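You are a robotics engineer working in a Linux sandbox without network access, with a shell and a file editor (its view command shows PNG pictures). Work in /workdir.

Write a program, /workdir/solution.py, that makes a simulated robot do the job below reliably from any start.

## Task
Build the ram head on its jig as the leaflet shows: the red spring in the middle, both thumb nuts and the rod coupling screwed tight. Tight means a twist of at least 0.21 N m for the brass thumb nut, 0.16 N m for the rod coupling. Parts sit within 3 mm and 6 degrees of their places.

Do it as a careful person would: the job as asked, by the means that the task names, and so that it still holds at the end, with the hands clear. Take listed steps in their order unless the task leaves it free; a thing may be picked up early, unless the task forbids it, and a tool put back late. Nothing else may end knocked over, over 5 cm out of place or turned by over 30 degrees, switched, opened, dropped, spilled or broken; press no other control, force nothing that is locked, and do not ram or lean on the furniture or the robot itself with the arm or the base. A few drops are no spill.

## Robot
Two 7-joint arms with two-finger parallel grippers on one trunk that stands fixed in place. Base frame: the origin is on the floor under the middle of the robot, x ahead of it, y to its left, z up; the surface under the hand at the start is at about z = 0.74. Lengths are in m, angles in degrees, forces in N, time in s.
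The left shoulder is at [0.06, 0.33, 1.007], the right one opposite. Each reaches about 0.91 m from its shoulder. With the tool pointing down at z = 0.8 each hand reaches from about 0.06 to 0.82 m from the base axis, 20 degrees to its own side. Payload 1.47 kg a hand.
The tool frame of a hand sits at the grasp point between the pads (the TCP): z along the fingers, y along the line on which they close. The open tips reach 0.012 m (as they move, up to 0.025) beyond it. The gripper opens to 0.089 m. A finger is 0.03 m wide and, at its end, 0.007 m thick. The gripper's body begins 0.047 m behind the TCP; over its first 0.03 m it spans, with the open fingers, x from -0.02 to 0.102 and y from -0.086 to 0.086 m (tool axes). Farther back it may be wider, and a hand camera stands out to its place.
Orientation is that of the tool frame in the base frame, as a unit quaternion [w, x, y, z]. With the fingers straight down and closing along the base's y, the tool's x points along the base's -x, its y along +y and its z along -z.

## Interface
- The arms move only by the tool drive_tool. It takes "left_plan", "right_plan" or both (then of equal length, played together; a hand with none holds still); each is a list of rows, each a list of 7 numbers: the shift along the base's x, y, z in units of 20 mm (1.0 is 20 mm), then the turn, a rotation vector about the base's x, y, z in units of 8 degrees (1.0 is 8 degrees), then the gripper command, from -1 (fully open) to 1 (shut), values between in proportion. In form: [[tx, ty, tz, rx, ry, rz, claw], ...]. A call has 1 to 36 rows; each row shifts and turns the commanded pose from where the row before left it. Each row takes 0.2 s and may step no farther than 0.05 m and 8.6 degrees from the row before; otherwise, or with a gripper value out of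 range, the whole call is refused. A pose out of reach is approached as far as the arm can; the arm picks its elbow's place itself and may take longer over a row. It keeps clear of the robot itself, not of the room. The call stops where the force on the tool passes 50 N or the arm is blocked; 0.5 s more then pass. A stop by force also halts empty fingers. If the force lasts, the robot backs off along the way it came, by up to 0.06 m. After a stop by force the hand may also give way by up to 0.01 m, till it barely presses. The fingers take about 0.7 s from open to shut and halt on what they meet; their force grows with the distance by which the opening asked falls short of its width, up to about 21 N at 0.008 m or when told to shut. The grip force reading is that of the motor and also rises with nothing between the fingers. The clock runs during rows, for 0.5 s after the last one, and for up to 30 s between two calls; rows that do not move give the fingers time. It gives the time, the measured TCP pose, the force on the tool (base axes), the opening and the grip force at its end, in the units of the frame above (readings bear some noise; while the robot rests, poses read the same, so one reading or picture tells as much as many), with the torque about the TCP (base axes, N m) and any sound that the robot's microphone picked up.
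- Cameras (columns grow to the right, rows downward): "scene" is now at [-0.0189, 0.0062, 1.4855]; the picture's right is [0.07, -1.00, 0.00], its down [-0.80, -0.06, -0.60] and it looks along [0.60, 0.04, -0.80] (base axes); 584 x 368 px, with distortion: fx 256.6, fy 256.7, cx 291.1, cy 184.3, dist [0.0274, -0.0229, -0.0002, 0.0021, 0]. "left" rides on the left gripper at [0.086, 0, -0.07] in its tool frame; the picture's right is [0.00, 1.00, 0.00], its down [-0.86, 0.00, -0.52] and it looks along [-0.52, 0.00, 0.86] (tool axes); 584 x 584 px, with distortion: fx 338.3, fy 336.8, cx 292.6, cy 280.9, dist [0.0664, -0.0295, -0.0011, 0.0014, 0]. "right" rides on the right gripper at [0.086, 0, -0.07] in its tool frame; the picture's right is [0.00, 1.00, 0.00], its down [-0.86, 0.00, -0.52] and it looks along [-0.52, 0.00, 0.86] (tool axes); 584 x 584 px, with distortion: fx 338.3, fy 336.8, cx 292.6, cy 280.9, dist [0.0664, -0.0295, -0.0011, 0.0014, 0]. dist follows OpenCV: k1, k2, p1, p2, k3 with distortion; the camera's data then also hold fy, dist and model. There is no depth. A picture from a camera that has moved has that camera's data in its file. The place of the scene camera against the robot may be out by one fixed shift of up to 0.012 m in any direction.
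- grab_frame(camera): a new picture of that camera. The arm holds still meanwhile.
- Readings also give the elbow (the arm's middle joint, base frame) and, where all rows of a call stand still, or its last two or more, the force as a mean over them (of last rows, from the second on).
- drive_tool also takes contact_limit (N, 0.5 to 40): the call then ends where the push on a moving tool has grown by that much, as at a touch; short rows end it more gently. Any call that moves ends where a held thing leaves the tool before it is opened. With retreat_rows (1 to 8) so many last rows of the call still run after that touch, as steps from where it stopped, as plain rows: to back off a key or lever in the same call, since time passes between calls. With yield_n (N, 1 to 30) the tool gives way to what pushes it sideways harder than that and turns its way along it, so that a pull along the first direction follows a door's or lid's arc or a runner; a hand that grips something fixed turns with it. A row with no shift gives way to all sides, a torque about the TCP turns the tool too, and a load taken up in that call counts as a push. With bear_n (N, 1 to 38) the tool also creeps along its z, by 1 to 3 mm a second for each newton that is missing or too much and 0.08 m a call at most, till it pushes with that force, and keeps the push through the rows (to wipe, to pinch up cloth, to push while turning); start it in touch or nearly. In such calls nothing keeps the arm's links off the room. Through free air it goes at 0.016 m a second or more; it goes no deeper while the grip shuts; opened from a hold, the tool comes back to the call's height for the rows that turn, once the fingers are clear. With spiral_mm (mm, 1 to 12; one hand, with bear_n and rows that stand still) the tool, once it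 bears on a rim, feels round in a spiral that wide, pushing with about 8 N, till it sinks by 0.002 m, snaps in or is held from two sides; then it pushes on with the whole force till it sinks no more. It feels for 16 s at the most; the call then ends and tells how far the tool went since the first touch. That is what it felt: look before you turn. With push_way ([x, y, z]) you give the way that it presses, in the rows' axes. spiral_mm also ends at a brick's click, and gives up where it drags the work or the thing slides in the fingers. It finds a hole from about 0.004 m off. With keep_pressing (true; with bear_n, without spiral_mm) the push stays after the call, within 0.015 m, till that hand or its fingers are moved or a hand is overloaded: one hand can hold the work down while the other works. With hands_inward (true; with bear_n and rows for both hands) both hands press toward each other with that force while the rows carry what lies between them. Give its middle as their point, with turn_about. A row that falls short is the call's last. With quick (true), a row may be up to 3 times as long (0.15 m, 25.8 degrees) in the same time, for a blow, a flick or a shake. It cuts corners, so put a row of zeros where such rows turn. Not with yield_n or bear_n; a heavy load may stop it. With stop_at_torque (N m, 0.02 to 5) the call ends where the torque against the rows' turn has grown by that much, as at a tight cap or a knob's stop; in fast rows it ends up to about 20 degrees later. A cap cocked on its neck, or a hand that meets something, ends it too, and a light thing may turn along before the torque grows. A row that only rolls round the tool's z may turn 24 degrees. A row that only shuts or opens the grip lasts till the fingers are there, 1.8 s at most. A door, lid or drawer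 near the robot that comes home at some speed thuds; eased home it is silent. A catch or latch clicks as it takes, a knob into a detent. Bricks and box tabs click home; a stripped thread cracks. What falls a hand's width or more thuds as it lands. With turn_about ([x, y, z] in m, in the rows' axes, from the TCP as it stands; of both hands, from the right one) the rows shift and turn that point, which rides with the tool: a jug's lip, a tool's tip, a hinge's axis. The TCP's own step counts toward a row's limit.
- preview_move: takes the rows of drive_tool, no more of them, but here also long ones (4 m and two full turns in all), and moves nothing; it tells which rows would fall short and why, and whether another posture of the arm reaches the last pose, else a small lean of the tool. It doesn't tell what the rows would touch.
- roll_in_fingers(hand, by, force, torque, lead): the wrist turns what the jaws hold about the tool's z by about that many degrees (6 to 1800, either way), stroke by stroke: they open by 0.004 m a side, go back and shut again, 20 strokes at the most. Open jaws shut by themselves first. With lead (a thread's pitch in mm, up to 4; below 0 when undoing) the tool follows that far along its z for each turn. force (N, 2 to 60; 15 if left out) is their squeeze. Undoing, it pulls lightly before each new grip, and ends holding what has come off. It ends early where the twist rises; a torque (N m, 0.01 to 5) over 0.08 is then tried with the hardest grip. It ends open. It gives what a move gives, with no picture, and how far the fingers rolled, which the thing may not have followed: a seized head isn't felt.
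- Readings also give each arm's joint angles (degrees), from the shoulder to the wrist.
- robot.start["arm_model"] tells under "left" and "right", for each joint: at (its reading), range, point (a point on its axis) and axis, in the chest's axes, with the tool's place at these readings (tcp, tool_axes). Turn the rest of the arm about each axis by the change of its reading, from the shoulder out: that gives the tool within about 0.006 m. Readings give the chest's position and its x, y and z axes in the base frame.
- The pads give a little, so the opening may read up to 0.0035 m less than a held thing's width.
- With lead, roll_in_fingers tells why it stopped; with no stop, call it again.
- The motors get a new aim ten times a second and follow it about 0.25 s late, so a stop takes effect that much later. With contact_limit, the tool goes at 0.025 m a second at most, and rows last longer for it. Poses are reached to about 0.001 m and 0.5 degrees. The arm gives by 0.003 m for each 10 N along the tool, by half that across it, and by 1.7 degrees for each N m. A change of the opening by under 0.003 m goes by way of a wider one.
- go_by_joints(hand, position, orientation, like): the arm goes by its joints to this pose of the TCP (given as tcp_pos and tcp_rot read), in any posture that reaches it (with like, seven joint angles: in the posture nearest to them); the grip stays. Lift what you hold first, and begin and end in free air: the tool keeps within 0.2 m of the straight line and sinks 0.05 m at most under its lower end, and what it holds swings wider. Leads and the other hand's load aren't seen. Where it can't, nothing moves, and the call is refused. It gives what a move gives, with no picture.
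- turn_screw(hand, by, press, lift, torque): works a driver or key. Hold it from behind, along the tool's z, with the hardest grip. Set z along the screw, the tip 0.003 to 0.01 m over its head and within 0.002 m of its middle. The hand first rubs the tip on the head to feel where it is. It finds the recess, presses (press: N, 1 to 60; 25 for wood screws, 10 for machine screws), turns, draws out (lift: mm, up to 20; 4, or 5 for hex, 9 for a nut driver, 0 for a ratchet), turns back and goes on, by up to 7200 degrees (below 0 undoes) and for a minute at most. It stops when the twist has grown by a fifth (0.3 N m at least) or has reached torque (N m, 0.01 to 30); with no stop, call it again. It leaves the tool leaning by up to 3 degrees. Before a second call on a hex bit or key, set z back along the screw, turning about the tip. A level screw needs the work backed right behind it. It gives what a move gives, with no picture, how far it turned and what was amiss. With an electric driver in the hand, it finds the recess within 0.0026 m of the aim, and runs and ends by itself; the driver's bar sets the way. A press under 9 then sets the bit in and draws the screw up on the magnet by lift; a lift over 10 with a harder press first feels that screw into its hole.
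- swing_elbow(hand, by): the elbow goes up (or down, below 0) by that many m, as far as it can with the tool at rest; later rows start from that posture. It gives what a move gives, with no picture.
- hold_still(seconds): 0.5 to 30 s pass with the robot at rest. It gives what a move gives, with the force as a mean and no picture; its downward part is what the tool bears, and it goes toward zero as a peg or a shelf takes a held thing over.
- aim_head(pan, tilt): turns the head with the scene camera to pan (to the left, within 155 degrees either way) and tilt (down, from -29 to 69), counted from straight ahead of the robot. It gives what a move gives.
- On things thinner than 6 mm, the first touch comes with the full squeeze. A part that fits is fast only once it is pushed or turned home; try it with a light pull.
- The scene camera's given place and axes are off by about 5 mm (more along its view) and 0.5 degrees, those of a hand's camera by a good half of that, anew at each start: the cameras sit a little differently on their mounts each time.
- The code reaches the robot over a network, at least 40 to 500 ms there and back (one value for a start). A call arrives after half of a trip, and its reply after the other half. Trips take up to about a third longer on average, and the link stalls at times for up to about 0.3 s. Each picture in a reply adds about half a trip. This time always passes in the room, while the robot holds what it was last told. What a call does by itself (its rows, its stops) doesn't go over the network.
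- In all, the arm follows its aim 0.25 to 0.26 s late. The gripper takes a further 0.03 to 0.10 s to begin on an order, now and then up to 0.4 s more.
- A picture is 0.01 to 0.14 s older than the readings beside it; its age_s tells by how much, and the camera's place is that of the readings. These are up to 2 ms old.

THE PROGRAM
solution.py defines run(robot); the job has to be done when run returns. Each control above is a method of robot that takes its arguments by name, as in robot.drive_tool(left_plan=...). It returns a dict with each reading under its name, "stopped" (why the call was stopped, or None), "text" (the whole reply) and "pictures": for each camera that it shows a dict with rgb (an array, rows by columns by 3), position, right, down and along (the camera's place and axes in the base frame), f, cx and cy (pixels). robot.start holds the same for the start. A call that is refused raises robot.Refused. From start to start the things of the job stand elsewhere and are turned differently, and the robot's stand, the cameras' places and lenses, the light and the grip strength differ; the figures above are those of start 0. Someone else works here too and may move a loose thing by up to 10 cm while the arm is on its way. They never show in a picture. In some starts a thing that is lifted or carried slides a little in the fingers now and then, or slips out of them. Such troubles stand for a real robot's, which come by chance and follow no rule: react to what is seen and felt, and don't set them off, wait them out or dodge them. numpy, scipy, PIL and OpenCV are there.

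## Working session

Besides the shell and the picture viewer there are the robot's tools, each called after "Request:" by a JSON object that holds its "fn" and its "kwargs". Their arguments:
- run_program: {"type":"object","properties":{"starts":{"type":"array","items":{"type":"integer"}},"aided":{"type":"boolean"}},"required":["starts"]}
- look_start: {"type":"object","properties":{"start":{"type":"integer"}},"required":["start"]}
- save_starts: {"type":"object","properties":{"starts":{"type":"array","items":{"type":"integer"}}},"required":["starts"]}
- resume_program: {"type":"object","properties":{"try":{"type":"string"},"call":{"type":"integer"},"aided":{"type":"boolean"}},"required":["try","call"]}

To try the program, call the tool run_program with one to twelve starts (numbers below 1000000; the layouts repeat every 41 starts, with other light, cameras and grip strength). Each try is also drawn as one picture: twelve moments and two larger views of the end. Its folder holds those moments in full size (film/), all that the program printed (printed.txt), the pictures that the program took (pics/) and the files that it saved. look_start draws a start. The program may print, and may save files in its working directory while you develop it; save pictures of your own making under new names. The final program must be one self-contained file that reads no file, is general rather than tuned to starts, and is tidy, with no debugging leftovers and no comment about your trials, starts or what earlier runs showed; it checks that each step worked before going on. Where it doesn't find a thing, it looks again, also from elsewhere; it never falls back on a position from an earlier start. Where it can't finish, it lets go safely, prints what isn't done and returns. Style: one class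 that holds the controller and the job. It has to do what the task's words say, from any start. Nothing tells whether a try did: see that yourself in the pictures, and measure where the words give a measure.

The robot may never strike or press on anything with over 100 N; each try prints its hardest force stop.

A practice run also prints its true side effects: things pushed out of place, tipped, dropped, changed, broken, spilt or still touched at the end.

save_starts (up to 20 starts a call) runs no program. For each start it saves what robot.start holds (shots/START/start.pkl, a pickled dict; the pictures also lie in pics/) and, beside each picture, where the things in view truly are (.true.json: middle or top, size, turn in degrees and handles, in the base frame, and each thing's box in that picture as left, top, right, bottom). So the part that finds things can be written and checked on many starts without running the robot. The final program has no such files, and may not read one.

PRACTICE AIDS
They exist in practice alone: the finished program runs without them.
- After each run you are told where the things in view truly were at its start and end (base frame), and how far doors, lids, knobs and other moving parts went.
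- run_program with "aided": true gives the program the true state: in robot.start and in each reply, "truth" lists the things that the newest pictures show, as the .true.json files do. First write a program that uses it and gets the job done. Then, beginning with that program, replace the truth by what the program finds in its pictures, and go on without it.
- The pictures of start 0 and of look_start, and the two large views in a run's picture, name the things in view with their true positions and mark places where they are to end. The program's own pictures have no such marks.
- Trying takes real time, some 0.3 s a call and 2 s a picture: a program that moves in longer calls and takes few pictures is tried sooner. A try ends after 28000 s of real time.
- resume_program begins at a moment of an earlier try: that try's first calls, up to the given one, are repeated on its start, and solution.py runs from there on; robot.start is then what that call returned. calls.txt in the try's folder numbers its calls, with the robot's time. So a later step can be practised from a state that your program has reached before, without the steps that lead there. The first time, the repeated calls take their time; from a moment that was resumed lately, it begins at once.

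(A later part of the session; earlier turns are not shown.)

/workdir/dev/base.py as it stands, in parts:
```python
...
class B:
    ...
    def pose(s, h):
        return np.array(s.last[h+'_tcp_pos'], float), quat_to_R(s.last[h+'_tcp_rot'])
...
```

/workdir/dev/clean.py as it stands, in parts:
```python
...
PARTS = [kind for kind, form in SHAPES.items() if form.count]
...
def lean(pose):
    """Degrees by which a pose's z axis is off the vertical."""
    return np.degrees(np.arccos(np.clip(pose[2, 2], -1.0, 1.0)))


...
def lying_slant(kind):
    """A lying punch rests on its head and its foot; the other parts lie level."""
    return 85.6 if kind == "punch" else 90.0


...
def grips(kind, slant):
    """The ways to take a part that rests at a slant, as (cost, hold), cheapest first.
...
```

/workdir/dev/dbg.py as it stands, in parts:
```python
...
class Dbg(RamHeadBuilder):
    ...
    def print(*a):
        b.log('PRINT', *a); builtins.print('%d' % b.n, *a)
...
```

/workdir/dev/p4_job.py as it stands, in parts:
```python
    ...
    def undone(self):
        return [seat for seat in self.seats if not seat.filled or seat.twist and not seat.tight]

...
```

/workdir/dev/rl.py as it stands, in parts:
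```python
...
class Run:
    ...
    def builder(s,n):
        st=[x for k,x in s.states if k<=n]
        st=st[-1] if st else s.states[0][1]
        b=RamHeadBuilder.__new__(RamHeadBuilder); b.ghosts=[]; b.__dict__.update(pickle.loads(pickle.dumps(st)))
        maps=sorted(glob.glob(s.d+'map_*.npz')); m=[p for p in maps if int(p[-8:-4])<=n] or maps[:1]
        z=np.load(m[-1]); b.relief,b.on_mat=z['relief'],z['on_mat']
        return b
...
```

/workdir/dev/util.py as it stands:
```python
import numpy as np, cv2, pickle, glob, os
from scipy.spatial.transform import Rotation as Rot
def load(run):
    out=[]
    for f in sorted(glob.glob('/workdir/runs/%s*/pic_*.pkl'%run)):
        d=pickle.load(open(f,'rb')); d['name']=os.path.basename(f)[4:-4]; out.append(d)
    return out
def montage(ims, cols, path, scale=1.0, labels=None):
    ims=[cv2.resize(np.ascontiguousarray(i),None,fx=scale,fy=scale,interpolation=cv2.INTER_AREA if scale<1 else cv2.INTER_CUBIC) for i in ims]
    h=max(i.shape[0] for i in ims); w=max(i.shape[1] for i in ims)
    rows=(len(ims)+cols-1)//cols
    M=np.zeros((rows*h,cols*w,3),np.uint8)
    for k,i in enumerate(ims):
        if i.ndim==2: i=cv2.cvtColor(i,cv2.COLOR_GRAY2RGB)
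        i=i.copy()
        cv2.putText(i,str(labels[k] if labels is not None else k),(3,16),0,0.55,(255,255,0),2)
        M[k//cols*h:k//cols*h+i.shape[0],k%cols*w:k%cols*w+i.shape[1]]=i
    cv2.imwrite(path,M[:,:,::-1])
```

```bash
cd /workdir; cat dev/p2_vision.py
```

```text
    # ------------------------------------------------------------------ pictures

    @staticmethod
    def camera_pose(picture):
        left, _, right = np.linalg.svd(np.array([picture[k] for k in ("right", "down", "along")]).T)
        return frame(picture["position"], left @ right)

    def look(self, hand):
        self.command("hold_still", seconds=0.5)
        return self.make_view(hand, self.robot.grab_frame(camera=hand)["pictures"][hand], self.gap(hand))

    def make_view(self, hand, picture, gap):
        """Prepare a hand camera's picture: its edges, its colours and where it is not blocked."""
        view = Record(hand=hand, given=self.camera_pose(picture), gap=gap, masks={},
                      focal=np.array([picture["f"], picture.get("fy", picture["f"])]),
                      centre=np.array([picture["cx"], picture["cy"]]),
                      dist=np.array(picture.get("dist", np.zeros(5)), float),
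                      rgb=np.array(picture["rgb"], np.uint8))
        view.tool = view.given @ inv(self.camera_in_tool[hand])
        view.tensor, view.edges = self.edge_field(view.rgb)
        logs = np.log(cv2.GaussianBlur(view.rgb.astype(np.float32), (0, 0), 1.0) + 6.0)
        view.tones = logs - logs[..., 1:2] * np.float32([1, 0, 1])
        self.mount(view)
        return view

    def mount(self, view):
        """Place a view by its camera's calibration and mask the gripper out of it."""
        view.pose = view.given @ self.mount_error[view.hand]
        view.free = np.ones(view.rgb.shape[:2], np.uint8)
        for box in finger_boxes(view.gap):
            corners = carry(view.tool, list(itertools.product(*box.T)))
            pixels = self.project(view, corners, clip=False)
            cv2.fillConvexPoly(view.free, cv2.convexHull(pixels.astype(np.int32)), 0)
        view.free[int(0.925 * len(view.free)):] = 0
        view.free = cv2.erode(view.free, np.ones((7, 7)), borderValue=0)

    @staticmethod
    def project(view, points, pose=None, clip=True):
        """Pixels of points in the base frame; points far outside the view go to (-1, -1)."""
        pose = (view.pose if pose is None else pose).astype(points.dtype)
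        local = (points - pose[:3, 3]) @ pose[:3, :3]
        depth = np.maximum(local[..., 2], 5 * MM)
        x, y = local[..., 0] / depth, local[..., 1] / depth
        wide = x * x + y * y
        r2 = np.minimum(wide, 2.0)
        k1, k2, p1, p2, k3 = view.dist.tolist()
        radial = 1 + r2 * (k1 + r2 * (k2 + r2 * k3))
        pixels = np.stack([x * radial + 2 * p1 * x * y + p2 * (r2 + 2 * x * x),
                           y * radial + p1 * (r2 + 2 * y * y) + 2 * p2 * x * y], -1)
        pixels *= view.focal
        pixels += view.centre
        if clip:
            pixels[wide >= 2.0] = -1.0
        return pixels

    @staticmethod
    def sample(image, pixels):
        """Image values at any array of pixel positions; zero outside."""
        flat = pixels.reshape(-1, 2)
        padded = np.zeros((len(flat) // 256 + 1, 256, 2), np.float32)
        padded.reshape(-1, 2)[:len(flat)] = flat
        values = cv2.remap(image, padded, None, cv2.INTER_LINEAR)
        values = values.reshape((-1,) + image.shape[2:])[:len(flat)]
        return values.reshape(pixels.shape[:-1] + image.shape[2:])

    @staticmethod
    def edge_field(rgb):
        """The colour gradient's tensor, and its direction (doubled angle) scaled to 1 on edges."""
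        smooth = cv2.GaussianBlur(rgb.astype(np.float32), (0, 0), 0.8)
        gx, gy = (cv2.Scharr(smooth, cv2.CV_32F, *d, scale=1 / 32) for d in ((1, 0), (0, 1)))
        xx, yy, xy, brightness = (cv2.transform(image, np.full((1, 3), 1 / 3))
                                  for image in (gx * gx, gy * gy, gx * gy, smooth))
        peak = cv2.dilate(xx + yy, np.ones((3, 3))) + (1.3 + 0.012 * brightness) ** 2
        return cv2.merge([xx, yy, xy]), cv2.merge([(xx - yy) / peak, 2 * xy / peak])

    def learn_mat(self, views):
        """Take the commonest hue that each camera sees on the bench as the mat's."""
        for hand in SIDE:
            tones = np.concatenate([v.tones[v.free > 0][::7] for v in views if v.hand == hand])
            counts, *bins = np.histogram2d(*tones[:, ::2].T, bins=100, range=[(-1.25, 1.25)] * 2)
            best = np.unravel_index(ndimage.gaussian_filter(counts, 1.5).argmax(), counts.shape)
            hue = [b[i] + 0.0125 for b, i in zip(bins, best)]
            self.mat[hand] = np.median(tones[norm(tones[:, ::2] - hue, axis=1) < 0.06], axis=0)

    def colour_mask(self, view, colour):
        """Where a view shows a colour, judged against the mat so that a colour cast drops out."""
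        if not view.masks:
            red, light, blue = np.moveaxis(view.tones - self.mat[view.hand], -1, 0)
            glare = view.rgb[..., :2].min(2) > 235
            view.masks = {
                "mat": (abs(red) < 0.11) & (abs(blue) < 0.1) & (light > -1.1),
                "yellow": (red > 0.14) & (blue < -0.12) & (red < 0.62 - 0.4 * blue) | glare,
                "red": (red > 0.62 - 0.4 * blue) & (red > 0.65),
                "grey": (red > 0.09) & (red < 0.62) & (blue > -0.08) & (blue < 0.45) | glare}
        return view.masks[colour].view(np.uint8)

    def colour_votes(self, views, points, colour):
        """For each point: how many views show a colour there, and how many see it at all."""
        shown, seen = np.zeros((2,) + points.shape[:-1], np.float32)
        for view in views:
            pixels = self.project(view, points)
            free = self.sample(view.free, pixels)
            shown += self.sample(self.colour_mask(view, colour), pixels) * free
            seen += free
        return shown, seen

    def nearest_views(self, views, point, count):
        """The views that show a point, those that show it largest first."""
        showing = [v for v in views if self.sample(v.free, self.project(v, point[None]))[0]]
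        return sorted(showing, key=lambda v: norm(v.pose[:3, 3] - point))[:count]

    # ------------------------------------------------------------------ fitting shapes

    @staticmethod
    def hidden(form, points, eye):
        """Which points a shape hides from an eye, all in the shape's axes."""
        ray = eye - points
        rise = np.where(abs(ray[:, 2]) < 1e-9, 1e-9, ray[:, 2])
        nearest = -(points[:, :2] * ray[:, :2]).sum(1) / ((ray[:, :2] ** 2).sum(1) + 1e-12)
        covered = np.zeros(len(points), bool)
        for radius, bottom, top in form.body:
            ends = (np.array([[min(bottom + 0.2 * MM, top - 0.2 * MM)], [top - 0.2 * MM]])
                    - points[:, 2]) / rise
            start, end = np.maximum(ends.min(0), 0.0), np.minimum(ends.max(0), 1.0)
            closest = points[:, :2] + np.clip(nearest, start, end)[:, None] * ray[:, :2]
            covered |= (start < end) & (np.hypot(*closest.T) < radius - 0.2 * MM)
        return covered

    def outline(self, kind, pose, view, floor=0.0):
        """The edges that a shape shows above a floor: points in its axes, image normals, weights."""
        form = SHAPES[kind]
        eye = carry(inv(pose), view.pose[:3, 3])
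        circles = [(0.0, 0.0, r, z, 1.0 if (z == form.face[2] if eye[2] > 0 else z == bottom) else 0.4)
                   for r, bottom, top in form.body for z in (bottom, top)]
        circles += [(x, y, r, form.face[2] if eye[2] > 0 else 0.0, 1.0) for x, y, r in form.holes]
        pieces = []
        for x, y, r, z, weight in circles:
            angle = np.linspace(0, 2 * np.pi, int(np.clip(r / MM * 3.5, 16, 60)), endpoint=False)
            cos, sin, one = np.cos(angle), np.sin(angle), np.ones_like(angle)
            pieces.append(np.array([x + r * cos, y + r * sin, z * one, -sin, cos, 0 * one, weight * one]).T)
        off_axis = np.hypot(*eye[:2])
        for (r, bottom, top), side in itertools.product(form.body, (1, -1)):
            angle = np.arctan2(eye[1], eye[0]) + side * np.arccos(min(r / off_axis, 1.0))
            flank = [r * np.cos(angle), r * np.sin(angle), 0, 0, 0, 1, 0.7 * off_axis / norm(eye)]
            pieces.append(flank + np.arange(bottom + MM, top - 0.5 * MM, 2 * MM)[:, None] * np.eye(7)[2])
        table = np.concatenate(pieces)
        table = table[~self.hidden(form, table[:, :3], eye) & (carry(pose, table[:, :3])[:, 2] > floor)]
        pixels = self.project(view, carry(pose, table[:, :3]))
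        along = self.project(view, carry(pose, table[:, :3] + 0.1 * MM * table[:, 3:6])) - pixels
        seen = self.sample(view.free, pixels) > 0
        normals = unit(along[:, ::-1] * [1, -1] + 1e-12)
        return Record(points=table[seen, :3], normals=normals[seen], weights=table[seen, 6], colour=form.colour,
                      share=table[seen, 6].sum() / (table[:, 6].sum() + 1e-9),
                      patches=self.side_patches(form, eye) if lies(pose) else None)

    @staticmethod
    def side_patches(form, eye):
        """Points inside a shape as an eye sees it from the side, and as many just outside it."""
        aside = unit(np.cross(UP, eye))
        heights = np.linspace(2 * MM, form.height - 2 * MM, 12)
        radii = form.body[np.searchsorted(form.body[:, 2], heights), 0]
        return np.array([heights[:, None] * UP + offsets[:, None] * aside for offsets
                         in (0.6 * radii, -0.6 * radii, radii + 3 * MM, -radii - 3 * MM)]).reshape(-1, 3)

    def agreement(self, view, line, poses):
        """How well an outline lies on the picture's edges at each of some poses; about 1 is best.

        A lying part's flanks mirror the mat and show hardly any edge, so its colour counts too.
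        """
        def shown(image, points):
            points = points @ np.swapaxes(poses[:, :3, :3], 1, 2) + poses[:, None, :3, 3]
            return self.sample(image, self.project(view, points.astype(np.float32))).reshape(len(poses), -1)

        nx, ny = line.normals.T
        wanted = np.c_[nx * nx - ny * ny, 2 * nx * ny] * line.weights[:, None]
        score = shown(view.edges, line.points) @ wanted.ravel() / max(line.weights.sum(), 1e-9)
        if line.patches is not None:
            inside, outside = np.split(shown(self.colour_mask(view, line.colour), line.patches), 2, axis=1)
            score += 0.4 * (inside.mean(1) - outside.mean(1))
        return score

    def edge_points(self, view, line, pose, reach):
        """The picture's nearest edge along each normal of an outline, with a weight for it."""
        pixels = self.project(view, carry(pose, line.points))
        offsets = np.linspace(-reach, reach, int(8 * reach) + 1)
        tensor = self.sample(view.tensor, pixels[:, None] + line.normals[:, None] * offsets[:, None])
        nx, ny = line.normals.T[..., None]
        energy = tensor[..., 0] * nx * nx + tensor[..., 1] * ny * ny + 2 * tensor[..., 2] * nx * ny
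        strength = ndimage.gaussian_filter1d(np.sqrt(np.maximum(energy, 0.0)), 2.0, axis=1)
        peaks = (strength[:, 1:-1] >= strength[:, :-2]) & (strength[:, 1:-1] > strength[:, 2:])
        merit = peaks * strength[:, 1:-1] * np.exp(-0.5 * (offsets[1:-1] / (0.6 * reach)) ** 2)
        best = merit.argmax(1) + 1
        before, top, after = (strength[np.arange(len(best)), best + i] for i in (-1, 0, 1))
        fraction = np.clip(0.5 * (after - before) / np.maximum(2 * top - before - after, 1e-6), -1, 1)
        offset = offsets[best] + fraction * (offsets[1] - offsets[0])
        weight = line.weights * (top / (top + 3.0)) ** 2 * (merit.max(1) > 0)
        return pixels + line.normals * offset[:, None], weight

    def fit(self, kind, pose, views, freedoms, floor=0.0):
        """Lay a shape on the edges in some views; returns its pose and the agreement.

        Each freedom is (twist, range, step): the range is searched in such steps, and it
        also tells how far the given pose is trusted. Turns are about the grip band.
        """
        middle = SHAPES[kind].middle
        pivot = carry(pose, middle)
        basis = np.array([twist for twist, _, _ in freedoms])
        ranges = np.array([span for _, span, _ in freedoms])
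        views = [v for v in views if self.outline(kind, pose, v, floor).share > 0.4]
        if not views:
            return pose, 0.0

        def lines_at(amounts):
            return [self.outline(kind, nudge(pose, amounts @ basis, pivot), v, floor) for v in views]

        def scores(amounts, lines):
            twists = amounts @ basis
            poses = np.tile(np.eye(4), (len(twists), 1, 1))
            rotations = turn(twists[:, 3:])
            poses[:, :3, :3] = rotations @ pose[:3, :3]
            poses[:, :3, 3] = pivot + twists[:, :3] + rotations @ (pose[:3, 3] - pivot)
            return np.mean([self.agreement(v, line, poses) for v, line in zip(views, lines)], 0)

        grid = np.array(list(itertools.product(*[
            np.arange(-int(span / step), int(span / step) + 1) * step for _, span, step in freedoms])))
        merit = scores(grid, lines_at(0 * ranges)) - 0.02 * norm(grid / ranges, axis=1)
        spread = np.r_[ranges / 2, SIZE_DOUBT]
        state = np.r_[grid[merit.argmax()], 0.0] / spread

        def placed(trial):
            """The shape's pose, with its size changed by the last of the amounts."""
            *amounts, swell = trial * spread
            sizing = frame(-swell * middle, (1 + swell) * np.eye(3))
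            return nudge(pose, amounts @ basis, pivot) @ sizing

        for reach in (3.0, 2.0, 1.5):
            lines = lines_at((state * spread)[:-1])
            found = [self.edge_points(v, line, placed(state), reach) for v, line in zip(views, lines)]
            misfit, *moved = (np.concatenate([
                ((self.project(v, carry(placed(trial), line.points)) - pixels) * line.normals).sum(1)
                for v, line, (pixels, _) in zip(views, lines, found)])
                for trial in [state, *(state + 0.01 * np.eye(len(state)))])
            slopes, step = (moved - misfit) / 0.01, 0 * state
            trust = np.concatenate([EDGE_TRUST * weight / (line.weights.sum() + 1e-9)
                                    for line, (_, weight) in zip(lines, found)])
            for _ in range(6):
                pull = slopes * trust / (1 + ((misfit + step @ slopes) / 0.6) ** 2)
                step = -np.linalg.solve(pull @ slopes.T + np.eye(len(state)), pull @ misfit + state)
            state = state + step
        amounts = (state * spread)[:-1]
        score = np.mean([self.agreement(v, line, placed(state)[None])[0]
                         for v, line in zip(views, lines_at(amounts))])
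        if score < merit.max() - 0.03:
            amounts, score = grid[merit.argmax()], merit.max()
        return nudge(pose, amounts @ basis, pivot), float(score)

    @staticmethod
    def level_freedoms(span, step=MM):
        return [(slide(AHEAD), span, step), (slide(LEFT), span, step)]

    def fit_resting(self, kind, pose, views, span):
        """Fit a part that rests on something; only several views can tell its height."""
        freedoms = self.level_freedoms(span)
        if kind == "back plate" or lies(pose):
            freedoms.append((swivel(UP), 0.2 if lies(pose) else 0.12, 0.04))
        if len(views) > 1:
            freedoms.append((slide(UP), 4 * MM, 4 * MM))
        return self.fit(kind, pose, views, freedoms)

    def colour_share(self, kind, pose, views):
        """The share of a shape's face (its side, if it lies) that shows the shape's colour."""
        form = SHAPES[kind]
        if lies(pose):
            points = np.linspace(2 * MM, form.face[2] - 2 * MM, 16)[:, None] * UP
        else:
            angle = np.linspace(0, 2 * np.pi, 16, endpoint=False)
            points = np.c_[0.77 * form.face[0] * np.c_[np.cos(angle), np.sin(angle)],
                           np.full(16, form.face[2 if lean(pose) < 45 else 1])]
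        shown, seen = self.colour_votes(views, carry(pose, points), form.colour)
        return shown.sum() / max(seen.sum(), 1.0)

    # ------------------------------------------------------------------ the jig and the cameras

    @staticmethod
    def grid(step, z):
        x, y = np.meshgrid(np.arange(*AREA[:2], step), np.arange(*AREA[2:], step), indexing="ij")
        return np.dstack([x, y, np.full_like(x, z)]).astype(np.float32)

    def ring_map(self, views, z, radii, step):
        """How well the views show level rings with these radii round each point at height z."""
        points = self.grid(step, z)
        total, count = np.zeros((2,) + points.shape[:2], np.float32)
        half = int(max(radii) / step) + 2
        dx, dy = np.mgrid[-half:half + 1, -half:half + 1].astype(np.float32) * step
        ring = sum(np.maximum(1 - abs(np.hypot(dx, dy) - r) / step, 0) for r in radii)
        ring, twice = ring / ring.sum(), 2 * np.arctan2(dx, dy)
        for view in views:
            near = [np.flatnonzero(abs(axis - centre) < 1.1 * (view.pose[2, 3] - z)) for axis, centre
                    in ((points[:, 0, 0], view.pose[0, 3]), (points[0, :, 1], view.pose[1, 3]))]
            window = np.s_[near[0][0]:near[0][-1] + 1, near[1][0]:near[1][-1] + 1]
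            pixels = self.project(view, points[window])
            free = self.sample(view.free, pixels).astype(np.float32)
            edges = self.edge_field(self.sample(view.rgb, pixels))[1]
            along, across, seen = (
                cv2.filter2D(image * free, -1, kernel, borderType=cv2.BORDER_CONSTANT) for image, kernel
                in ((edges[..., 0], ring * np.cos(twice)), (edges[..., 1], ring * np.sin(twice)), (1, ring)))
            total[window] += (along + across) * (seen > 0.6)
            count[window] += seen * (seen > 0.6)
        return points, total / (count + 0.1)

    def find_jig(self, views):
        """The rough pose of the jig, from the view that shows its seven holes best."""
        best, pose, step = 0.35, None, 2 * MM
        for view in views:
            points, rings = self.ring_map([view], BENCH_Z + GUIDE_TOP, [HOLE_RADIUS], step)
            rings = cv2.dilate(rings, disc(1))
            for yaw in np.arange(-30, 30, 4):
                shifts = np.rint(np.array(HOLES) @ spin(yaw)[:2, :2].T / step).astype(int)
                score = np.mean([np.roll(rings, -shift, (0, 1)) for shift in shifts], 0)
                if score.max() > best:
                    best = score.max()
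                    pose = frame([*points.reshape(-1, 3)[score.argmax(), :2], BENCH_Z]) @ spin(yaw)
        return pose

    def sight(self, kind, pose, view):
        """The pixel at which a view shows the middle of a shape's face, if it shows it well."""
        if self.outline(kind, pose, view).share < 0.9:
            return None
        pose, score = self.fit(kind, pose, [view], self.level_freedoms(3 * MM))
        return self.project(view, carry(pose, [SHAPES[kind].face[2] * UP]))[0] if score > 0.4 else None

    def calibrate(self, views, parts=()):
        """Solve for the jig's pose and both cameras' mounting errors.

        The jig's holes have known places on it; standing parts tie the views together.
        """
        sights = []
        for view in views:
            guide, score = self.fit("guide", self.jig, [view], self.level_freedoms(14 * MM)
                                    + [(swivel(UP), 0.06, 0.03)])
            marks = [("hole", guide @ frame([x, y, 0.0]) if score > 0.3 else None) for x, y in HOLES]
            marks += [(part.kind, part.pose) for part in parts]
            seen = {i: self.sight(kind, pose, view) for i, (kind, pose) in enumerate(marks)
                    if pose is not None and norm(pose[:3, 3] - view.pose[:3, 3]) < 0.45}
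            seen = {i: pixel for i, pixel in seen.items() if pixel is not None}
            if seen:
                sights.append((view, list(seen), np.array(list(seen.values()))))
        if any(sum(view.hand == hand and min(marks) < len(HOLES) for view, marks, _ in sights) < 3
               for hand in SIDE):
            raise RuntimeError("the jig is seen too badly to calibrate the cameras")
        first = frame([*self.jig[:2, 3], BENCH_Z], self.jig[:3, :3])
        holes = np.c_[HOLES, np.full(len(HOLES), SHAPES["hole"].height)]
        faces = np.array([[*part.pose[:2, 3], BENCH_Z + SHAPES[part.kind].face[2]] for part in parts])
        spread = np.r_[0.05, 0.05, 0.3 * MM, 0.2, ([4 * MM] * 3 + [0.006] * 3) * 2,
                       [0.05, 0.05, 0.3 * MM] * len(parts)]

        def unpack(trial):
            v = trial * spread
            errors = {hand: frame(e[:3], turn(e[3:])) for hand, e in zip(SIDE, v[4:16].reshape(2, 6))}
            jig = nudge(first, np.r_[v[:3], v[3] * UP], first[:3, 3])
            return jig, errors, np.r_[carry(jig, holes), faces.reshape(-1, 3) + v[16:].reshape(-1, 3)]

        def misfit(trial):
            _, errors, points = unpack(trial)
            return np.concatenate([0.4 * trial] + [
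                (self.project(view, points[marks], view.given @ errors[view.hand]) - pixels).ravel()
                for view, marks, pixels in sights])

        solved = least_squares(misfit, np.zeros(len(spread)), loss="soft_l1", f_scale=0.6, max_nfev=40)
        self.jig, self.mount_error, _ = unpack(solved.x)
        for view in views:
            self.mount(view)

        def studs_seen(jig):
            poses = [jig @ frame([x, y, 0.0]) for x, y in STUDS]
            return sum(self.agreement(v, self.outline("stud", pose, v), pose[None])[0]
                       for pose in poses for v in views)

        self.jig = max((self.jig @ spin(angle) for angle in (0, 60, -60)), key=studs_seen)
        self.bench = self.jig[2, 3]

    # ------------------------------------------------------------------ finding the parts

    def plate_turn(self, pose, views):
        """The back plate's pose, turned so that its two holes lie where the views show them."""
        def score(candidate):
            return sum(self.agreement(v, self.outline("back plate", candidate, v), candidate[None])[0]
                       for v in views)

        return max((pose @ spin(angle) for angle in np.arange(0, 180, 1.5)), key=score)

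    def settle(self, kind, pose, views):
        """A candidate part fitted to some views; if it is close to the bench, it rests on it."""
        pose, score = self.fit_resting(kind, pose, views, 3 * MM)
        height = carry(pose, part_points(kind))[:, 2].min() - self.bench
        return Record(kind=kind, pose=raised(pose, -height) if height < 2.2 * MM else pose, score=score)

    def find_standing(self, kind, views):
        """Candidates for parts of a kind that stand on the bench, by the rings on their tops."""
        form = SHAPES[kind]
        radius, _, top = form.face
        radii = [radius] + [r for _, y, r in form.holes if y == 0]
        points, score = self.ring_map(views, self.bench + top + MM, radii, max(1.25 * MM, radius / 30))
        peaks = np.argwhere((score > 0.2) & (score == cv2.dilate(score, disc(4))))
        found = []
        for i, j in sorted(peaks, key=lambda p: -score[tuple(p)])[:50]:
            pose = frame([*points[i, j, :2], self.bench])
            near = self.nearest_views(views, points[i, j], 4)
            if (apart(points[i, j], self.jig[:3, 3]) < GUIDE_RADIUS or not self.on_mat[self.cells(points[i, j])]
                    or self.colour_share(kind, pose, near) < 0.55):
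                continue
            if kind == "back plate":
                pose = self.plate_turn(self.fit_resting(kind, pose, near, 4 * MM)[0], near[:3])
            found.append(self.settle(kind, pose, near))
            if kind == "thumb nut":
                flipped = self.settle(kind, resting(kind, *points[i, j, :2], self.bench, 180), near)
                found[-1] = flipped if flipped.score > found[-1].score + 0.1 else found[-1]
            if len(found) >= self.missing(kind) + 5:
                break
        return found

    def find_fallen(self, kind, views, on_top):
        """Candidates for parts in any attitude: where the mat is covered, or on top of things."""
        points = self.grid(2 * MM, self.bench + SHAPES[kind].width / 2)
        floors = self.terrain()[::2, ::2]
        if on_top:
            suspect = floors > self.bench + MM
        else:
            shown, seen = self.colour_votes(views, points, "mat")
            suspect = (shown < 0.45 * seen) & (floors < self.bench + MM)
        suspect &= self.on_mat[::2, ::2]
        suspect = cv2.morphologyEx(suspect.view(np.uint8), cv2.MORPH_OPEN, disc(2)) > 0
        tiles = [np.s_[i:i + 20, j:j + 20] for i in range(0, len(points), 20) for j in range(0, len(points[0]), 20)]
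        attitudes = [(0, 0)] + [(180, 0)] * (kind in ("thumb nut", "coupling"))
        attitudes += [(lying_slant(kind), heading) for heading in np.arange(0, 360, 7.5)]
        found = []
        for tile in sorted(tiles, key=lambda t: -suspect[t].sum())[:70]:
            if suspect[tile].sum() < 12:
                break
            floor = np.sort(floors[tile][suspect[tile]])[suspect[tile].sum() // 2]
            spots = points[tile][suspect[tile] & (floors[tile] == floor)][:, :2]
            near = self.nearest_views(views, np.r_[spots.mean(0), floor], 3)
            for slant, heading in attitudes if near else ():
                pose = resting(kind, *spots.mean(0), floor, slant, heading)
                poses = np.tile(pose, (len(spots), 1, 1))
                poses[:, :2, 3] += spots - spots.mean(0)
                scores = np.mean([self.agreement(v, self.outline(kind, pose, v), poses) for v in near], 0)
                found.append((scores.max(), poses[scores.argmax()], near))
        found = [(pose, near) for _, pose, near in sorted(found, key=lambda f: -f[0])[:200]
                 if self.colour_share(kind, pose, near) > 0.5]
        return [self.settle(kind, pose, near) for pose, near in found[:10 + 5 * self.missing(kind)]]

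    def missing(self, kind):
        return SHAPES[kind].count - sum(part.kind == kind for part in self.loose + self.fitted)

    def accept(self, candidates, least):
        """Add the best candidates to the loose parts, as many as are missing and as have room."""
        def core(part):
            form = SHAPES[part.kind]
            return carry(part.pose, np.linspace(0.15, 0.85, 5)[:, None] * form.height * UP)[:, :2]

        for part in sorted(candidates, key=lambda c: -c.score):
            crowded = any(norm(core(part)[:, None] - core(other), axis=2).min()
                          < 0.7 * (SHAPES[part.kind].radius + SHAPES[other.kind].radius)
                          and abs(part.pose[2, 3] - other.pose[2, 3]) < 0.04 for other in self.loose)
            disproved = part.score < 0.47 and any(apart(part.pose[:3, 3], g) < 0.04 for g in self.ghosts)
            if part.score > least and self.missing(part.kind) > 0 and not (crowded or disproved):
                self.loose.append(part)

    def find_parts(self, views):
        """List the loose parts afresh, and map the bench round them."""
        self.loose = []
        self.on_mat[:] = True
        if self.missing("back plate"):
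            self.accept(self.find_standing("back plate", views), 0.3)
        self.map_bench(views)
        small = [kind for kind in PARTS if kind != "back plate"]
        found = [part for kind in small if self.missing(kind) for part in self.find_standing(kind, views)]
        self.accept(found, 0.33)
        found += [part for kind in small if self.missing(kind) for part in self.find_fallen(kind, views, False)]
        self.accept(found, 0.3)
        self.accept([part for kind in small if self.missing(kind) for part in self.find_fallen(kind, views, True)], 0.3)
```

```bash
cd /workdir/dev; cat rl.py; cat dbg.py; cat sm.sh dt.sh build.sh ed.py; ls ../runs | tail -12; ls ../runs/011_start0 | head -30
```

```text
"""load a dbg run"""
import sys, glob, json, pickle, re, time
sys.path.insert(0,'/workdir/dev')
import subprocess
src=''.join(open('/workdir/dev/%s.py'%p).read() for p in ('p0_head','p1_motion','p2_vision','p3_plan','p4_job'))
exec(compile(src,'/workdir/dev/clean.py','exec'))
from util import montage
np.set_printoptions(suppress=True, precision=4, linewidth=250)
def pickles(path):
    out=[]
    with open(path,'rb') as f:
        while True:
            try: out.append(pickle.load(f))
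            except EOFError: return out
class Run:
    def __init__(s,name):
        s.d='/workdir/runs/%s/'%name
        s.log=open(s.d+'log.txt').read().splitlines()
        looks=[l.split() for l in s.log if ' look ' in l[:22]]
        pics=[p for p in sorted(glob.glob(s.d+'pics/*.png'),key=lambda p:int(p.split('/')[-1].split('_')[0])) if not p.split('/')[-1].startswith('000_')]
        s.looks={int(l[0]):(l[3],float(l[5]),p) for l,p in zip(looks,pics)}
        s.states=pickles(s.d+'states.pkl'); 
        try: s.notes=pickles(s.d+'notes.pkl')
        except FileNotFoundError: s.notes=[]
    def builder(s,n):
        st=[x for k,x in s.states if k<=n]
        st=st[-1] if st else s.states[0][1]
        b=RamHeadBuilder.__new__(RamHeadBuilder); b.ghosts=[]; b.__dict__.update(pickle.loads(pickle.dumps(st)))
        maps=sorted(glob.glob(s.d+'map_*.npz')); m=[p for p in maps if int(p[-8:-4])<=n] or maps[:1]
        z=np.load(m[-1]); b.relief,b.on_mat=z['relief'],z['on_mat']
        return b
    def view(s,b,n):
        hand,gap,p=s.looks[n]
        pic=json.load(open(p[:-4]+'.json')); pic['rgb']=cv2.imread(p)[:,:,::-1]
        v=b.make_view(hand,pic,gap); v.n=n
        return v
def overlay(t,v,kind,pose,half=45,k=4,draw=True,floor=0.0,at=None):
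    c=t.project(v,carry(pose if at is None else at,[SHAPES[kind].height*0.7*UP]))[0]
    M=np.float32([[k,0,-k*(c[0]-half)],[0,k,-k*(c[1]-half)]])
    im=cv2.warpAffine(v.rgb,M,(int(2*half*k),int(2*half*k)),flags=cv2.INTER_CUBIC)
    if draw:
        for p in t.project(v,carry(pose,t.outline(kind,pose,v,floor).points)): cv2.circle(im,tuple(np.rint(M@[*p,1]).astype(int)),1,(255,0,255),-1)
    return im


import pickle, time, traceback, builtins
np.set_printoptions(suppress=True, precision=4, linewidth=250)


class Dbg(RamHeadBuilder):
    def __init__(self, robot):
        super().__init__(robot)
        self.f = open('log.txt', 'w'); self.n = 0; self.truth = []; self.T0 = time.time(); self.cpu = time.process_time()

    def log(self, *a):
        builtins.print('%4d %6.1f' % (self.n, self.readings['t']), *a, file=self.f, flush=True)

    def command(self, control, **kw):
        self.n += 1
        try:
            return super().command(control, **kw)
        finally:
            r = self.readings
            h = kw.get('hand') or ('left' if 'left_plan' in kw else 'right' if 'right_plan' in kw else None)
            if h:
                o = {k: v for k, v in kw.items() if not k.endswith('plan') and k != 'hand'}
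                foot = '' if not self.load else 'foot %s' % np.round((self.held_pose()[:3, 3] - self.jig[:3, 3]) * 1000, 1)
                self.log('    .', control[:5], h, len(kw.get(h + '_plan', [])), o or '', self.stance(h)[:3], np.round(self.stance(h)[3:], 1), foot, 'gap', r[h + '_finger_gap'], 'F', r[h + '_force'],
                         'J', [round(a) for a in r[h + '_joint angles']], 'E', np.round(r[h + '_elbow'], 2), 'STOP ' + r['stopped'][:110] if r['stopped'] else '', r.get('fingers rolled', ''),
                         *[(k, v) for k, v in r.items() if 'sound' in k or 'heard' in k])

    def look(self, hand):
        self.command("hold_still", seconds=0.5)
        r = self.robot.grab_frame(camera=hand); self.n += 1
        self.truth = r.get('truth', [])
        if isinstance(self.truth, dict): self.truth = self.truth.get('things', [])
        v = self.make_view(hand, r["pictures"][hand], self.gap(hand)); v.n = self.n
        self.log('  look', hand, 'gap', self.gap(hand))
        return v

    def true(self, kind, pose):
        c = carry(pose, SHAPES[kind].height / 2 * UP)
        if not self.truth: return ''
        n = min(self.truth, key=lambda a: norm(np.array(a['centre']) - c))
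        return 'TRUE %s err %s tilt %s' % (n['name'], np.round((c - n['centre']) * 1000, 1), n.get('tilt'))

    def fit(self, kind, pose, views, freedoms, floor=0.0):
        self.prev = getattr(self, 'last', None)
        self.last = super().fit(kind, pose, views, freedoms, floor) + (pose, views)
        return self.last[:2]

    def note(self, tag, kind, **more):
        pose, score, before, views = self.last
        with open('notes.pkl', 'ab') as f:
            pickle.dump(dict(tag=tag, kind=kind, pose=pose, score=score, before=before, n=views[0].n, hand=views[0].hand, gap=views[0].gap, truth=self.truth, **more), f)
        return pose, score, before, views

    def fit_resting(self, kind, pose, views, span):
        out = super().fit_resting(kind, pose, views, span)
        if span > 10 * MM:
            self.note('hover', kind)
            self.log('  HOVER', kind, 'score %.2f col %.2f' % (out[1], self.colour_share(kind, out[0], views)), 'shift', np.round((out[0] - pose)[:3, 3] * 1000, 1), self.true(kind, out[0]))
        return out

    def check_hold(self):
        kind, hand = self.load.kind, self.load.hand
        out = super().check_hold()
        pose, score, before, views = self.note('hold', kind)
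        T = self.tool(hand); R = T[:3, :3]
        d = R.T @ (carry(pose, SHAPES[kind].middle) - carry(before, SHAPES[kind].middle)) * 1000
        a = R.T @ Rotation.from_matrix(pose[:3, :3] @ before[:3, :3].T).as_rotvec(degrees=True)
        self.log('  HOLD', kind, 'score %.2f/%.2f' % (self.prev[1], score), 'd', d.round(1), 'a %.1f' % a[1], 'SLID' if out else '', 'prior', self.true(kind, before), *(['fit', self.true(kind, pose)] if out else []))
        return out

    def seen_height(self, seat, view):
        out = super().seen_height(seat, view)
        pose, score, before, views = self.note('seat', seat.kind, seat=seat.pose)
        self.log('  SEEN', seat.kind, 'score %.2f col %.2f' % (score, self.colour_share(seat.kind, pose, [view])), 'd', np.round((pose - seat.pose)[:3, 3] * 1000, 1), 'NONE' if out is None else '', self.true(seat.kind, seat.pose))
        return out

    def find_parts(self, views):
        T = time.time()
        super().find_parts(views)
        self.log('PARTS %.0fs jig' % (time.time() - T), self.jig[:3, 3], 'yaw %.2f' % np.degrees(self.jig[1, 0]), 'missing', {k: self.missing(k) for k in PARTS if self.missing(k)}, 'views', [v.n for v in views])
        for p in self.loose: self.log('   part' if lean(p.pose) < 1 and p.score > 0.4 else '   ODD', p.kind, p.pose[:3, 3], 'lean %.0f score %.2f' % (lean(p.pose), p.score))
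        self.dump()

    def dump(self):
        st = {k: getattr(self, k) for k in ('camera_in_tool', 'mount_error', 'opening', 'mat', 'jig', 'bench', 'loose', 'seats', 'failed', 'load', 'hand', 'scans', 'ghosts')}
        st['readings'] = {k: v for k, v in self.readings.items() if k != 'pictures'}
        with open('states.pkl', 'ab') as f: pickle.dump((self.n, st), f)
        if getattr(self, 'saved', None) is not self.relief:
            self.saved = self.relief; np.savez_compressed('map_%04d.npz' % self.n, relief=self.relief, on_mat=self.on_mat)

    def choose(self, seat):
        self.dump(); T = time.time()
        part, m = super().choose(seat)
        mid = carry(m.hold, SHAPES[part.kind].middle) * 1000
        a, b = self.stance(m.hand, m.pick), self.stance(m.hand, m.put)
        self.log('MOVE %s #%d %s %s cost %.1f from %s yaw %.0f tilt %.0f to %s yaw %.0f tilt %.0f across %.0f depth %.1f (%.0fs, real %.0f)' % (part.kind, [s is seat for s in self.seats].index(True), m.hand, 'SEAT' if m.target.on_jig else 'stop', m.cost, a[:3].round(3), a[3], a[4], b[:3].round(3), b[3], b[4], mid[0], tip_depth(SHAPES[part.kind].width) * 1000 - mid[2], time.time() - T, time.time() - self.T0))
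        return part, m

    def insert(self, seat, end):
        n = self.n; out = super().insert(seat, end)
        self.log('  INSERT', seat.kind, out, 'calls', self.n - n, 'rest', np.round((self.held_pose() - end)[:3, 3] * 1000, 1))
        return out

    def measure_twist(self, hand, enough):
        out = super().measure_twist(hand, enough); self.log('  TWIST %.3f' % out); return out


def run(robot):
    global print
    b = Dbg(robot)
    def print(*a):
        b.log('PRINT', *a); builtins.print('%d' % b.n, *a)
    try:
        b.build()
    except Exception:
        print(traceback.format_exc())
    b.log('END real %.0f' % (time.time() - b.T0))
#!/bin/bash
# sm.sh run from to : summary lines
awk -v a=${2:-0} -v b=${3:-99999} '$1>=a && $1<=b' /workdir/runs/$1/log.txt | grep -E "${4:-MOVE|HOVER|HOLD|INSERT|PRINT|END|PARTS|ODD|TWIST|NONE}" | sed -e 's/views \[.*//' -e 's/TRUE //g' -e 's/yellow spring/ys/g' -e 's/red spring/rs/g' -e 's/ram //g' -e 's/  */ /g' | cut -c1-190
#!/bin/bash
awk -v a=$2 -v b=$3 '$1>=a && $1<=b' /workdir/runs/$1/log.txt | grep -v -E '   part| look |SEEN' | sed -e 's/TRUE //g' -e 's/yellow spring/ys/g' -e 's/ram //g' -e "s/{'contact_limit': \([0-9]*\)}/cl\1/" -e 's/stopped in row//' -e 's/the force on the tool changed.*/touch/' -e 's/, / /g' -e 's/  */ /g' | cut -c1-${4:-230}
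#!/bin/bash
cd /workdir/dev
cat p0_head.py p1_motion.py p2_vision.py p3_plan.py p4_job.py > /workdir/dev/clean.py
if [ "$1" = dbg ]; then cat clean.py dbg.py > ../solution.py; else cp clean.py ../solution.py; fi
python3 -m py_compile ../solution.py && wc -l ../solution.py; rm -rf ../__pycache__
def sub(path, pairs):
    s=open('/workdir/dev/'+path).read()
    for a,b in pairs:
        assert s.count(a)==1,(path,a,s.count(a))
        s=s.replace(a,b)
    open('/workdir/dev/'+path,'w').write(s)
006_start7
006_start8
007_start0
008_start0
009_start0
010_start0
010_start14
010_start2
011_start0
011_start14
011_start2
011_start4
calls.txt
film
film.png
log.txt
map_0063.npz
map_0127.npz
map_0270.npz
map_0322.npz
map_0497.npz
map_0576.npz
map_0618.npz
map_0660.npz
map_0702.npz
map_0744.npz
map_0786.npz
map_0828.npz
map_0870.npz
map_0912.npz
notes.pkl
pics
printed.txt
solution.py
states.pkl
```

```bash
cd /workdir/dev; cat > b1.py <<'E'
from rl import *
r=Run('011_start0'); b=r.builder(618)
seat=b.undone()[0]; print(seat.kind,[ (p.kind,p.pose[:3,3],round(lean(p.pose))) for p in b.loose])
for kind in PARTS:
  for slant in (0,round(lying_slant(kind)),180):
    g=grips(kind,slant)
    s=set()
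    for c,h in g:
        ang=np.degrees(np.arctan2(h[0,2],-h[2,2]))
        s.add(round(ang))
    print(kind,slant,len(g),sorted(s))
E
python3 b1.py; sh sm.sh 011_start0 480 640
```

```text
yellow spring [('back plate', array([0.7324, 0.2133, 0.7408]), 0), ('thumb nut', array([ 0.7513, -0.2052,  0.7408]), 0), ('thumb nut', array([ 0.6451, -0.269 ,  0.7408]), 0), ('sleeve', array([ 0.5523, -0.4402,  0.7408]), 0), ('sleeve', array([ 0.6214, -0.3474,  0.7408]), 0), ('coupling', array([ 0.7403, -0.3839,  0.7408]), 0), ('yellow spring', array([ 0.6072, -0.1407,  0.7506]), 90)]
punch 0 840 [-45, -35, -25, -20, -15, -10, -5, 0, 1, 2, 3, 4, 5, 7, 9, 12, 16, 20, 25, 30, 35, 45, 50, 55]
punch 86 855 [-131, -121, -111, -106, -101, -96, -91, -86, -85, -84, -83, -82, -81, -79, -77, -74, -70, -66, -61, -56, -51, -41, -36, -31, 41, 51, 61, 66, 71, 76, 81, 86, 87, 88, 89, 90, 91, 93, 95, 98, 102, 106, 111, 116, 121, 131, 136, 141]
punch 180 1306 [-180, -179, -178, -177, -176, -175, -173, -171, -168, -164, -160, -155, -150, -145, -135, -130, -125, 135, 145, 155, 160, 165, 170, 175, 180]
red spring 0 723 [-45, -35, -25, -20, -15, -10, -5, 0, 1, 2, 3, 4, 5, 7, 9, 12, 16, 20, 25, 30, 35, 45, 50, 55]
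red spring 90 766 [-135, -125, -115, -110, -105, -100, -95, -90, -89, -88, -87, -86, -85, -83, -81, -78, -74, -70, -65, -60, -55, -45, -40, -35, 45, 55, 65, 70, 75, 80, 85, 90, 91, 92, 93, 94, 95, 97, 99, 102, 106, 110, 115, 120, 125, 135, 140, 145]
red spring 180 1452 [-180, -179, -178, -177, -176, -175, -173, -171, -168, -164, -160, -155, -150, -145, -135, -130, -125, 135, 145, 155, 160, 165, 170, 175, 180]
yellow spring 0 723 [-45, -35, -25, -20, -15, -10, -5, 0, 1, 2, 3, 4, 5, 7, 9, 12, 16, 20, 25, 30, 35, 45, 50, 55]
yellow spring 90 766 [-135, -125, -115, -110, -105, -100, -95, -90, -89, -88, -87, -86, -85, -83, -81, -78, -74, -70, -65, -60, -55, -45, -40, -35, 45, 55, 65, 70, 75, 80, 85, 90, 91, 92, 93, 94, 95, 97, 99, 102, 106, 110, 115, 120, 125, 135, 140, 145]
yellow spring 180 1452 [-180, -179, -178, -177, -176, -175, -173, -171, -168, -164, -160, -155, -150, -145, -135, -130, -125, 135, 145, 155, 160, 165, 170, 175, 180]
sleeve 0 961 [-45, -35, -25, -20, -15, -10, -5, 0, 1, 2, 3, 4, 5, 7, 9, 12, 16, 20, 25, 30, 35, 45, 50, 55]
sleeve 90 662 [-135, -125, -115, -110, -105, -100, -95, -90, -89, -88, -87, -86, -85, -83, -81, -78, -74, -70, -65, -60, -55, -45, -40, -35, 45, 55, 65, 70, 75, 80, 85, 90, 91, 92, 93, 94, 95, 97, 99, 102, 106, 110, 115, 120, 125, 135, 140, 145]
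sleeve 180 1922 [-180, -179, -178, -177, -176, -175, -173, -171, -168, -164, -160, -155, -150, -145, -135, -130, -125, 135, 145, 155, 160, 165, 170, 175, 180]
back plate 0 625 [-45, -35, -25, -20, -15, -10, -5, 0, 1, 2, 3, 4, 5, 7, 9, 12, 16, 20, 25, 30, 35, 45, 50, 55]
back plate 90 1801 [-135, -125, -115, -110, -105, -100, -95, -90, -89, -88, -87, -86, -85, -83, -81, -78, -74, -70, -65, -60, -55, -45, -40, -35, 45, 55, 65, 70, 75, 80, 85, 90, 91, 92, 93, 94, 95, 97, 99, 102, 106, 110, 115, 120, 125, 135, 140, 145]
back plate 180 1746 [-180, -179, -178, -177, -176, -175, -173, -171, -168, -164, -160, -155, -150, -145, -135, -130, -125, 135, 145, 155, 160, 165, 170, 175, 180]
thumb nut 0 386 [-45, -35, -25, -20, -15, -10, -5, 0, 1, 2, 3, 4, 5, 7, 9, 12, 16, 20, 25, 30, 35, 45, 50, 55]
thumb nut 90 1056 [-135, -125, -115, -110, -105, -100, -95, -90, -89, -88, -87, -86, -85, -83, -81, -78, -74, -70, -65, -60, -55, -45, -40, -35, 45, 55, 65, 70, 75, 80, 85, 90, 91, 92, 93, 94, 95, 97, 99, 102, 106, 110, 115, 120, 125, 135, 140, 145]
thumb nut 180 220 [-180, -179, -178, -177, -176, -175, -173, -171, -168, -164, -160, -155, -150, -145, 145, 155, 160, 165, 170, 175, 180]
coupling 0 395 [-45, -35, -25, -20, -15, -10, -5, 0, 1, 2, 3, 4, 5, 7, 9, 12, 16, 20, 25, 30, 35, 45, 50, 55]
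coupling 90 1296 [-135, -125, -115, -110, -105, -100, -95, -90, -89, -88, -87, -86, -85, -83, -81, -78, -74, -70, -65, -60, -55, -45, -40, -35, 45, 55, 65, 70, 75, 80, 85, 90, 91, 92, 93, 94, 95, 97, 99, 102, 106, 110, 115, 120, 125, 135, 140, 145]
coupling 180 2044 [-180, -179, -178, -177, -176, -175, -173, -171, -168, -164, -160, -155, -150, -145, -135, -130, -125, 135, 145, 155, 160, 165, 170, 175, 180]
 497 1044.3 PARTS 37s jig [ 0.6094 -0.0299 0.7408] yaw -0.13 missing {} 
 497 1044.3 ODD ys [ 0.6308 -0.1479 0.7506] lean 90 score 0.95
 497 1044.3 MOVE ys #11 left SEAT cost 0.1 from [ 0.5 -0.153 0.773] yaw 120 tilt 0 to [ 0.568 -0.03 0.835] yaw 150 tilt 0 across 0 depth 5.0 (1s, real 1893)
 500 1081.4 HOVER ys score 0.81 col 1.00 shift [ 1. -0.9 0. ] ys err [ 0.3 -0.8 1.3] tilt 0
 507 1094.0 HOLD ys score 0.63/0.62 d [-0.8 -0. 0.4] a -1.6 prior ys err [ 0.7 -0.3 0.5] tilt 0
 511 1100.9 INSERT ys True calls 4 rest [ 0.2 -0.8 -0.1]
 515 1105.3 MOVE ys #12 left SEAT cost 0.1 from [ 0.488 -0.097 0.773] yaw 150 tilt 0 to [ 0.589 -0.066 0.835] yaw 150 tilt 0 across 0 depth 5.0 (0s, real 1933)
 519 1111.3 HOVER ys score 0.81 col 1.00 shift [ 0.9 -0.6 0. ] ys err [ 0. -0. 1.3] tilt 0
 526 1123.8 HOLD ys score 0.50/0.51 d [-0.6 -0. 0.8] a -1.6 prior ys err [0.3 0.1 0.6] tilt 0
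 530 1130.9 INSERT ys True calls 4 rest [1.2 0.4 0.2]
 534 1135.4 PRINT Setback: no way was found to bring a ys to its seat
 536 1167.2 SEEN ys score 0.00 col 1.00 d [0. 0. 0.] NONE ys err [0.9 0.2 1.3] tilt 0
 576 1229.8 PARTS 40s jig [ 0.6094 -0.0299 0.7408] yaw -0.13 missing {} 
 576 1229.8 ODD ys [ 0.6067 -0.1407 0.7506] lean 90 score 0.92
 576 1229.8 PRINT Setback: no way was found to bring a ys to its seat
 578 1261.7 SEEN punch score 0.00 col 0.00 d [0. 0. 0.] NONE punch err [-0.9 -0.9 0.5] tilt 0
 578 1261.7 SEEN rs score 0.00 col 0.00 d [0. 0. 0.] NONE rs err [-0.6 0.1 1.3] tilt 0
 578 1261.7 SEEN ys score 0.00 col 0.00 d [0. 0. 0.] NONE ys err [-0.1 -0. 1.3] tilt 0
 578 1261.7 SEEN ys score 0.00 col 0.00 d [0. 0. 0.] NONE ys err [-0.7 -0. 1.3] tilt 0
 578 1261.7 SEEN ys score 0.00 col 0.00 d [0. 0. 0.] NONE ys err [-0.2 1.1 1.3] tilt 0
 578 1261.7 SEEN ys score 0.00 col 0.00 d [0. 0. 0.] NONE ys err [0.9 0.2 1.3] tilt 0
 578 1261.7 SEEN ys score 0.00 col 0.00 d [0. 0. 0.] NONE ys err [-0.4 -0.8 1.3] tilt 0
 618 1327.2 PARTS 49s jig [ 0.6094 -0.0299 0.7408] yaw -0.13 missing {} 
 618 1327.2 ODD ys [ 0.6072 -0.1407 0.7506] lean 90 score 0.97
 618 1327.2 PRINT Setback: no way was found to bring a ys to its seat
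 620 1359.0 SEEN punch score 0.00 col 0.00 d [0. 0. 0.] NONE punch err [-0.9 -0.9 0.5] tilt 0
 620 1359.0 SEEN rs score 0.00 col 0.00 d [0. 0. 0.] NONE rs err [-0.6 0.1 1.3] tilt 0
 620 1359.0 SEEN ys score 0.00 col 0.00 d [0. 0. 0.] NONE ys err [-0.1 -0. 1.3] tilt 0
 620 1359.0 SEEN ys score 0.00 col 0.00 d [0. 0. 0.] NONE ys err [-0.7 -0. 1.3] tilt 0
 620 1359.0 SEEN ys score 0.00 col 0.00 d [0. 0. 0.] NONE ys err [-0.2 1.1 1.3] tilt 0
 620 1359.0 SEEN ys score 0.00 col 0.00 d [0. 0. 0.] NONE ys err [0.9 0.2 1.3] tilt 0
 620 1359.0 SEEN ys score 0.00 col 0.00 d [0. 0. 0.] NONE ys err [-0.4 -0.8 1.3] tilt 0
```

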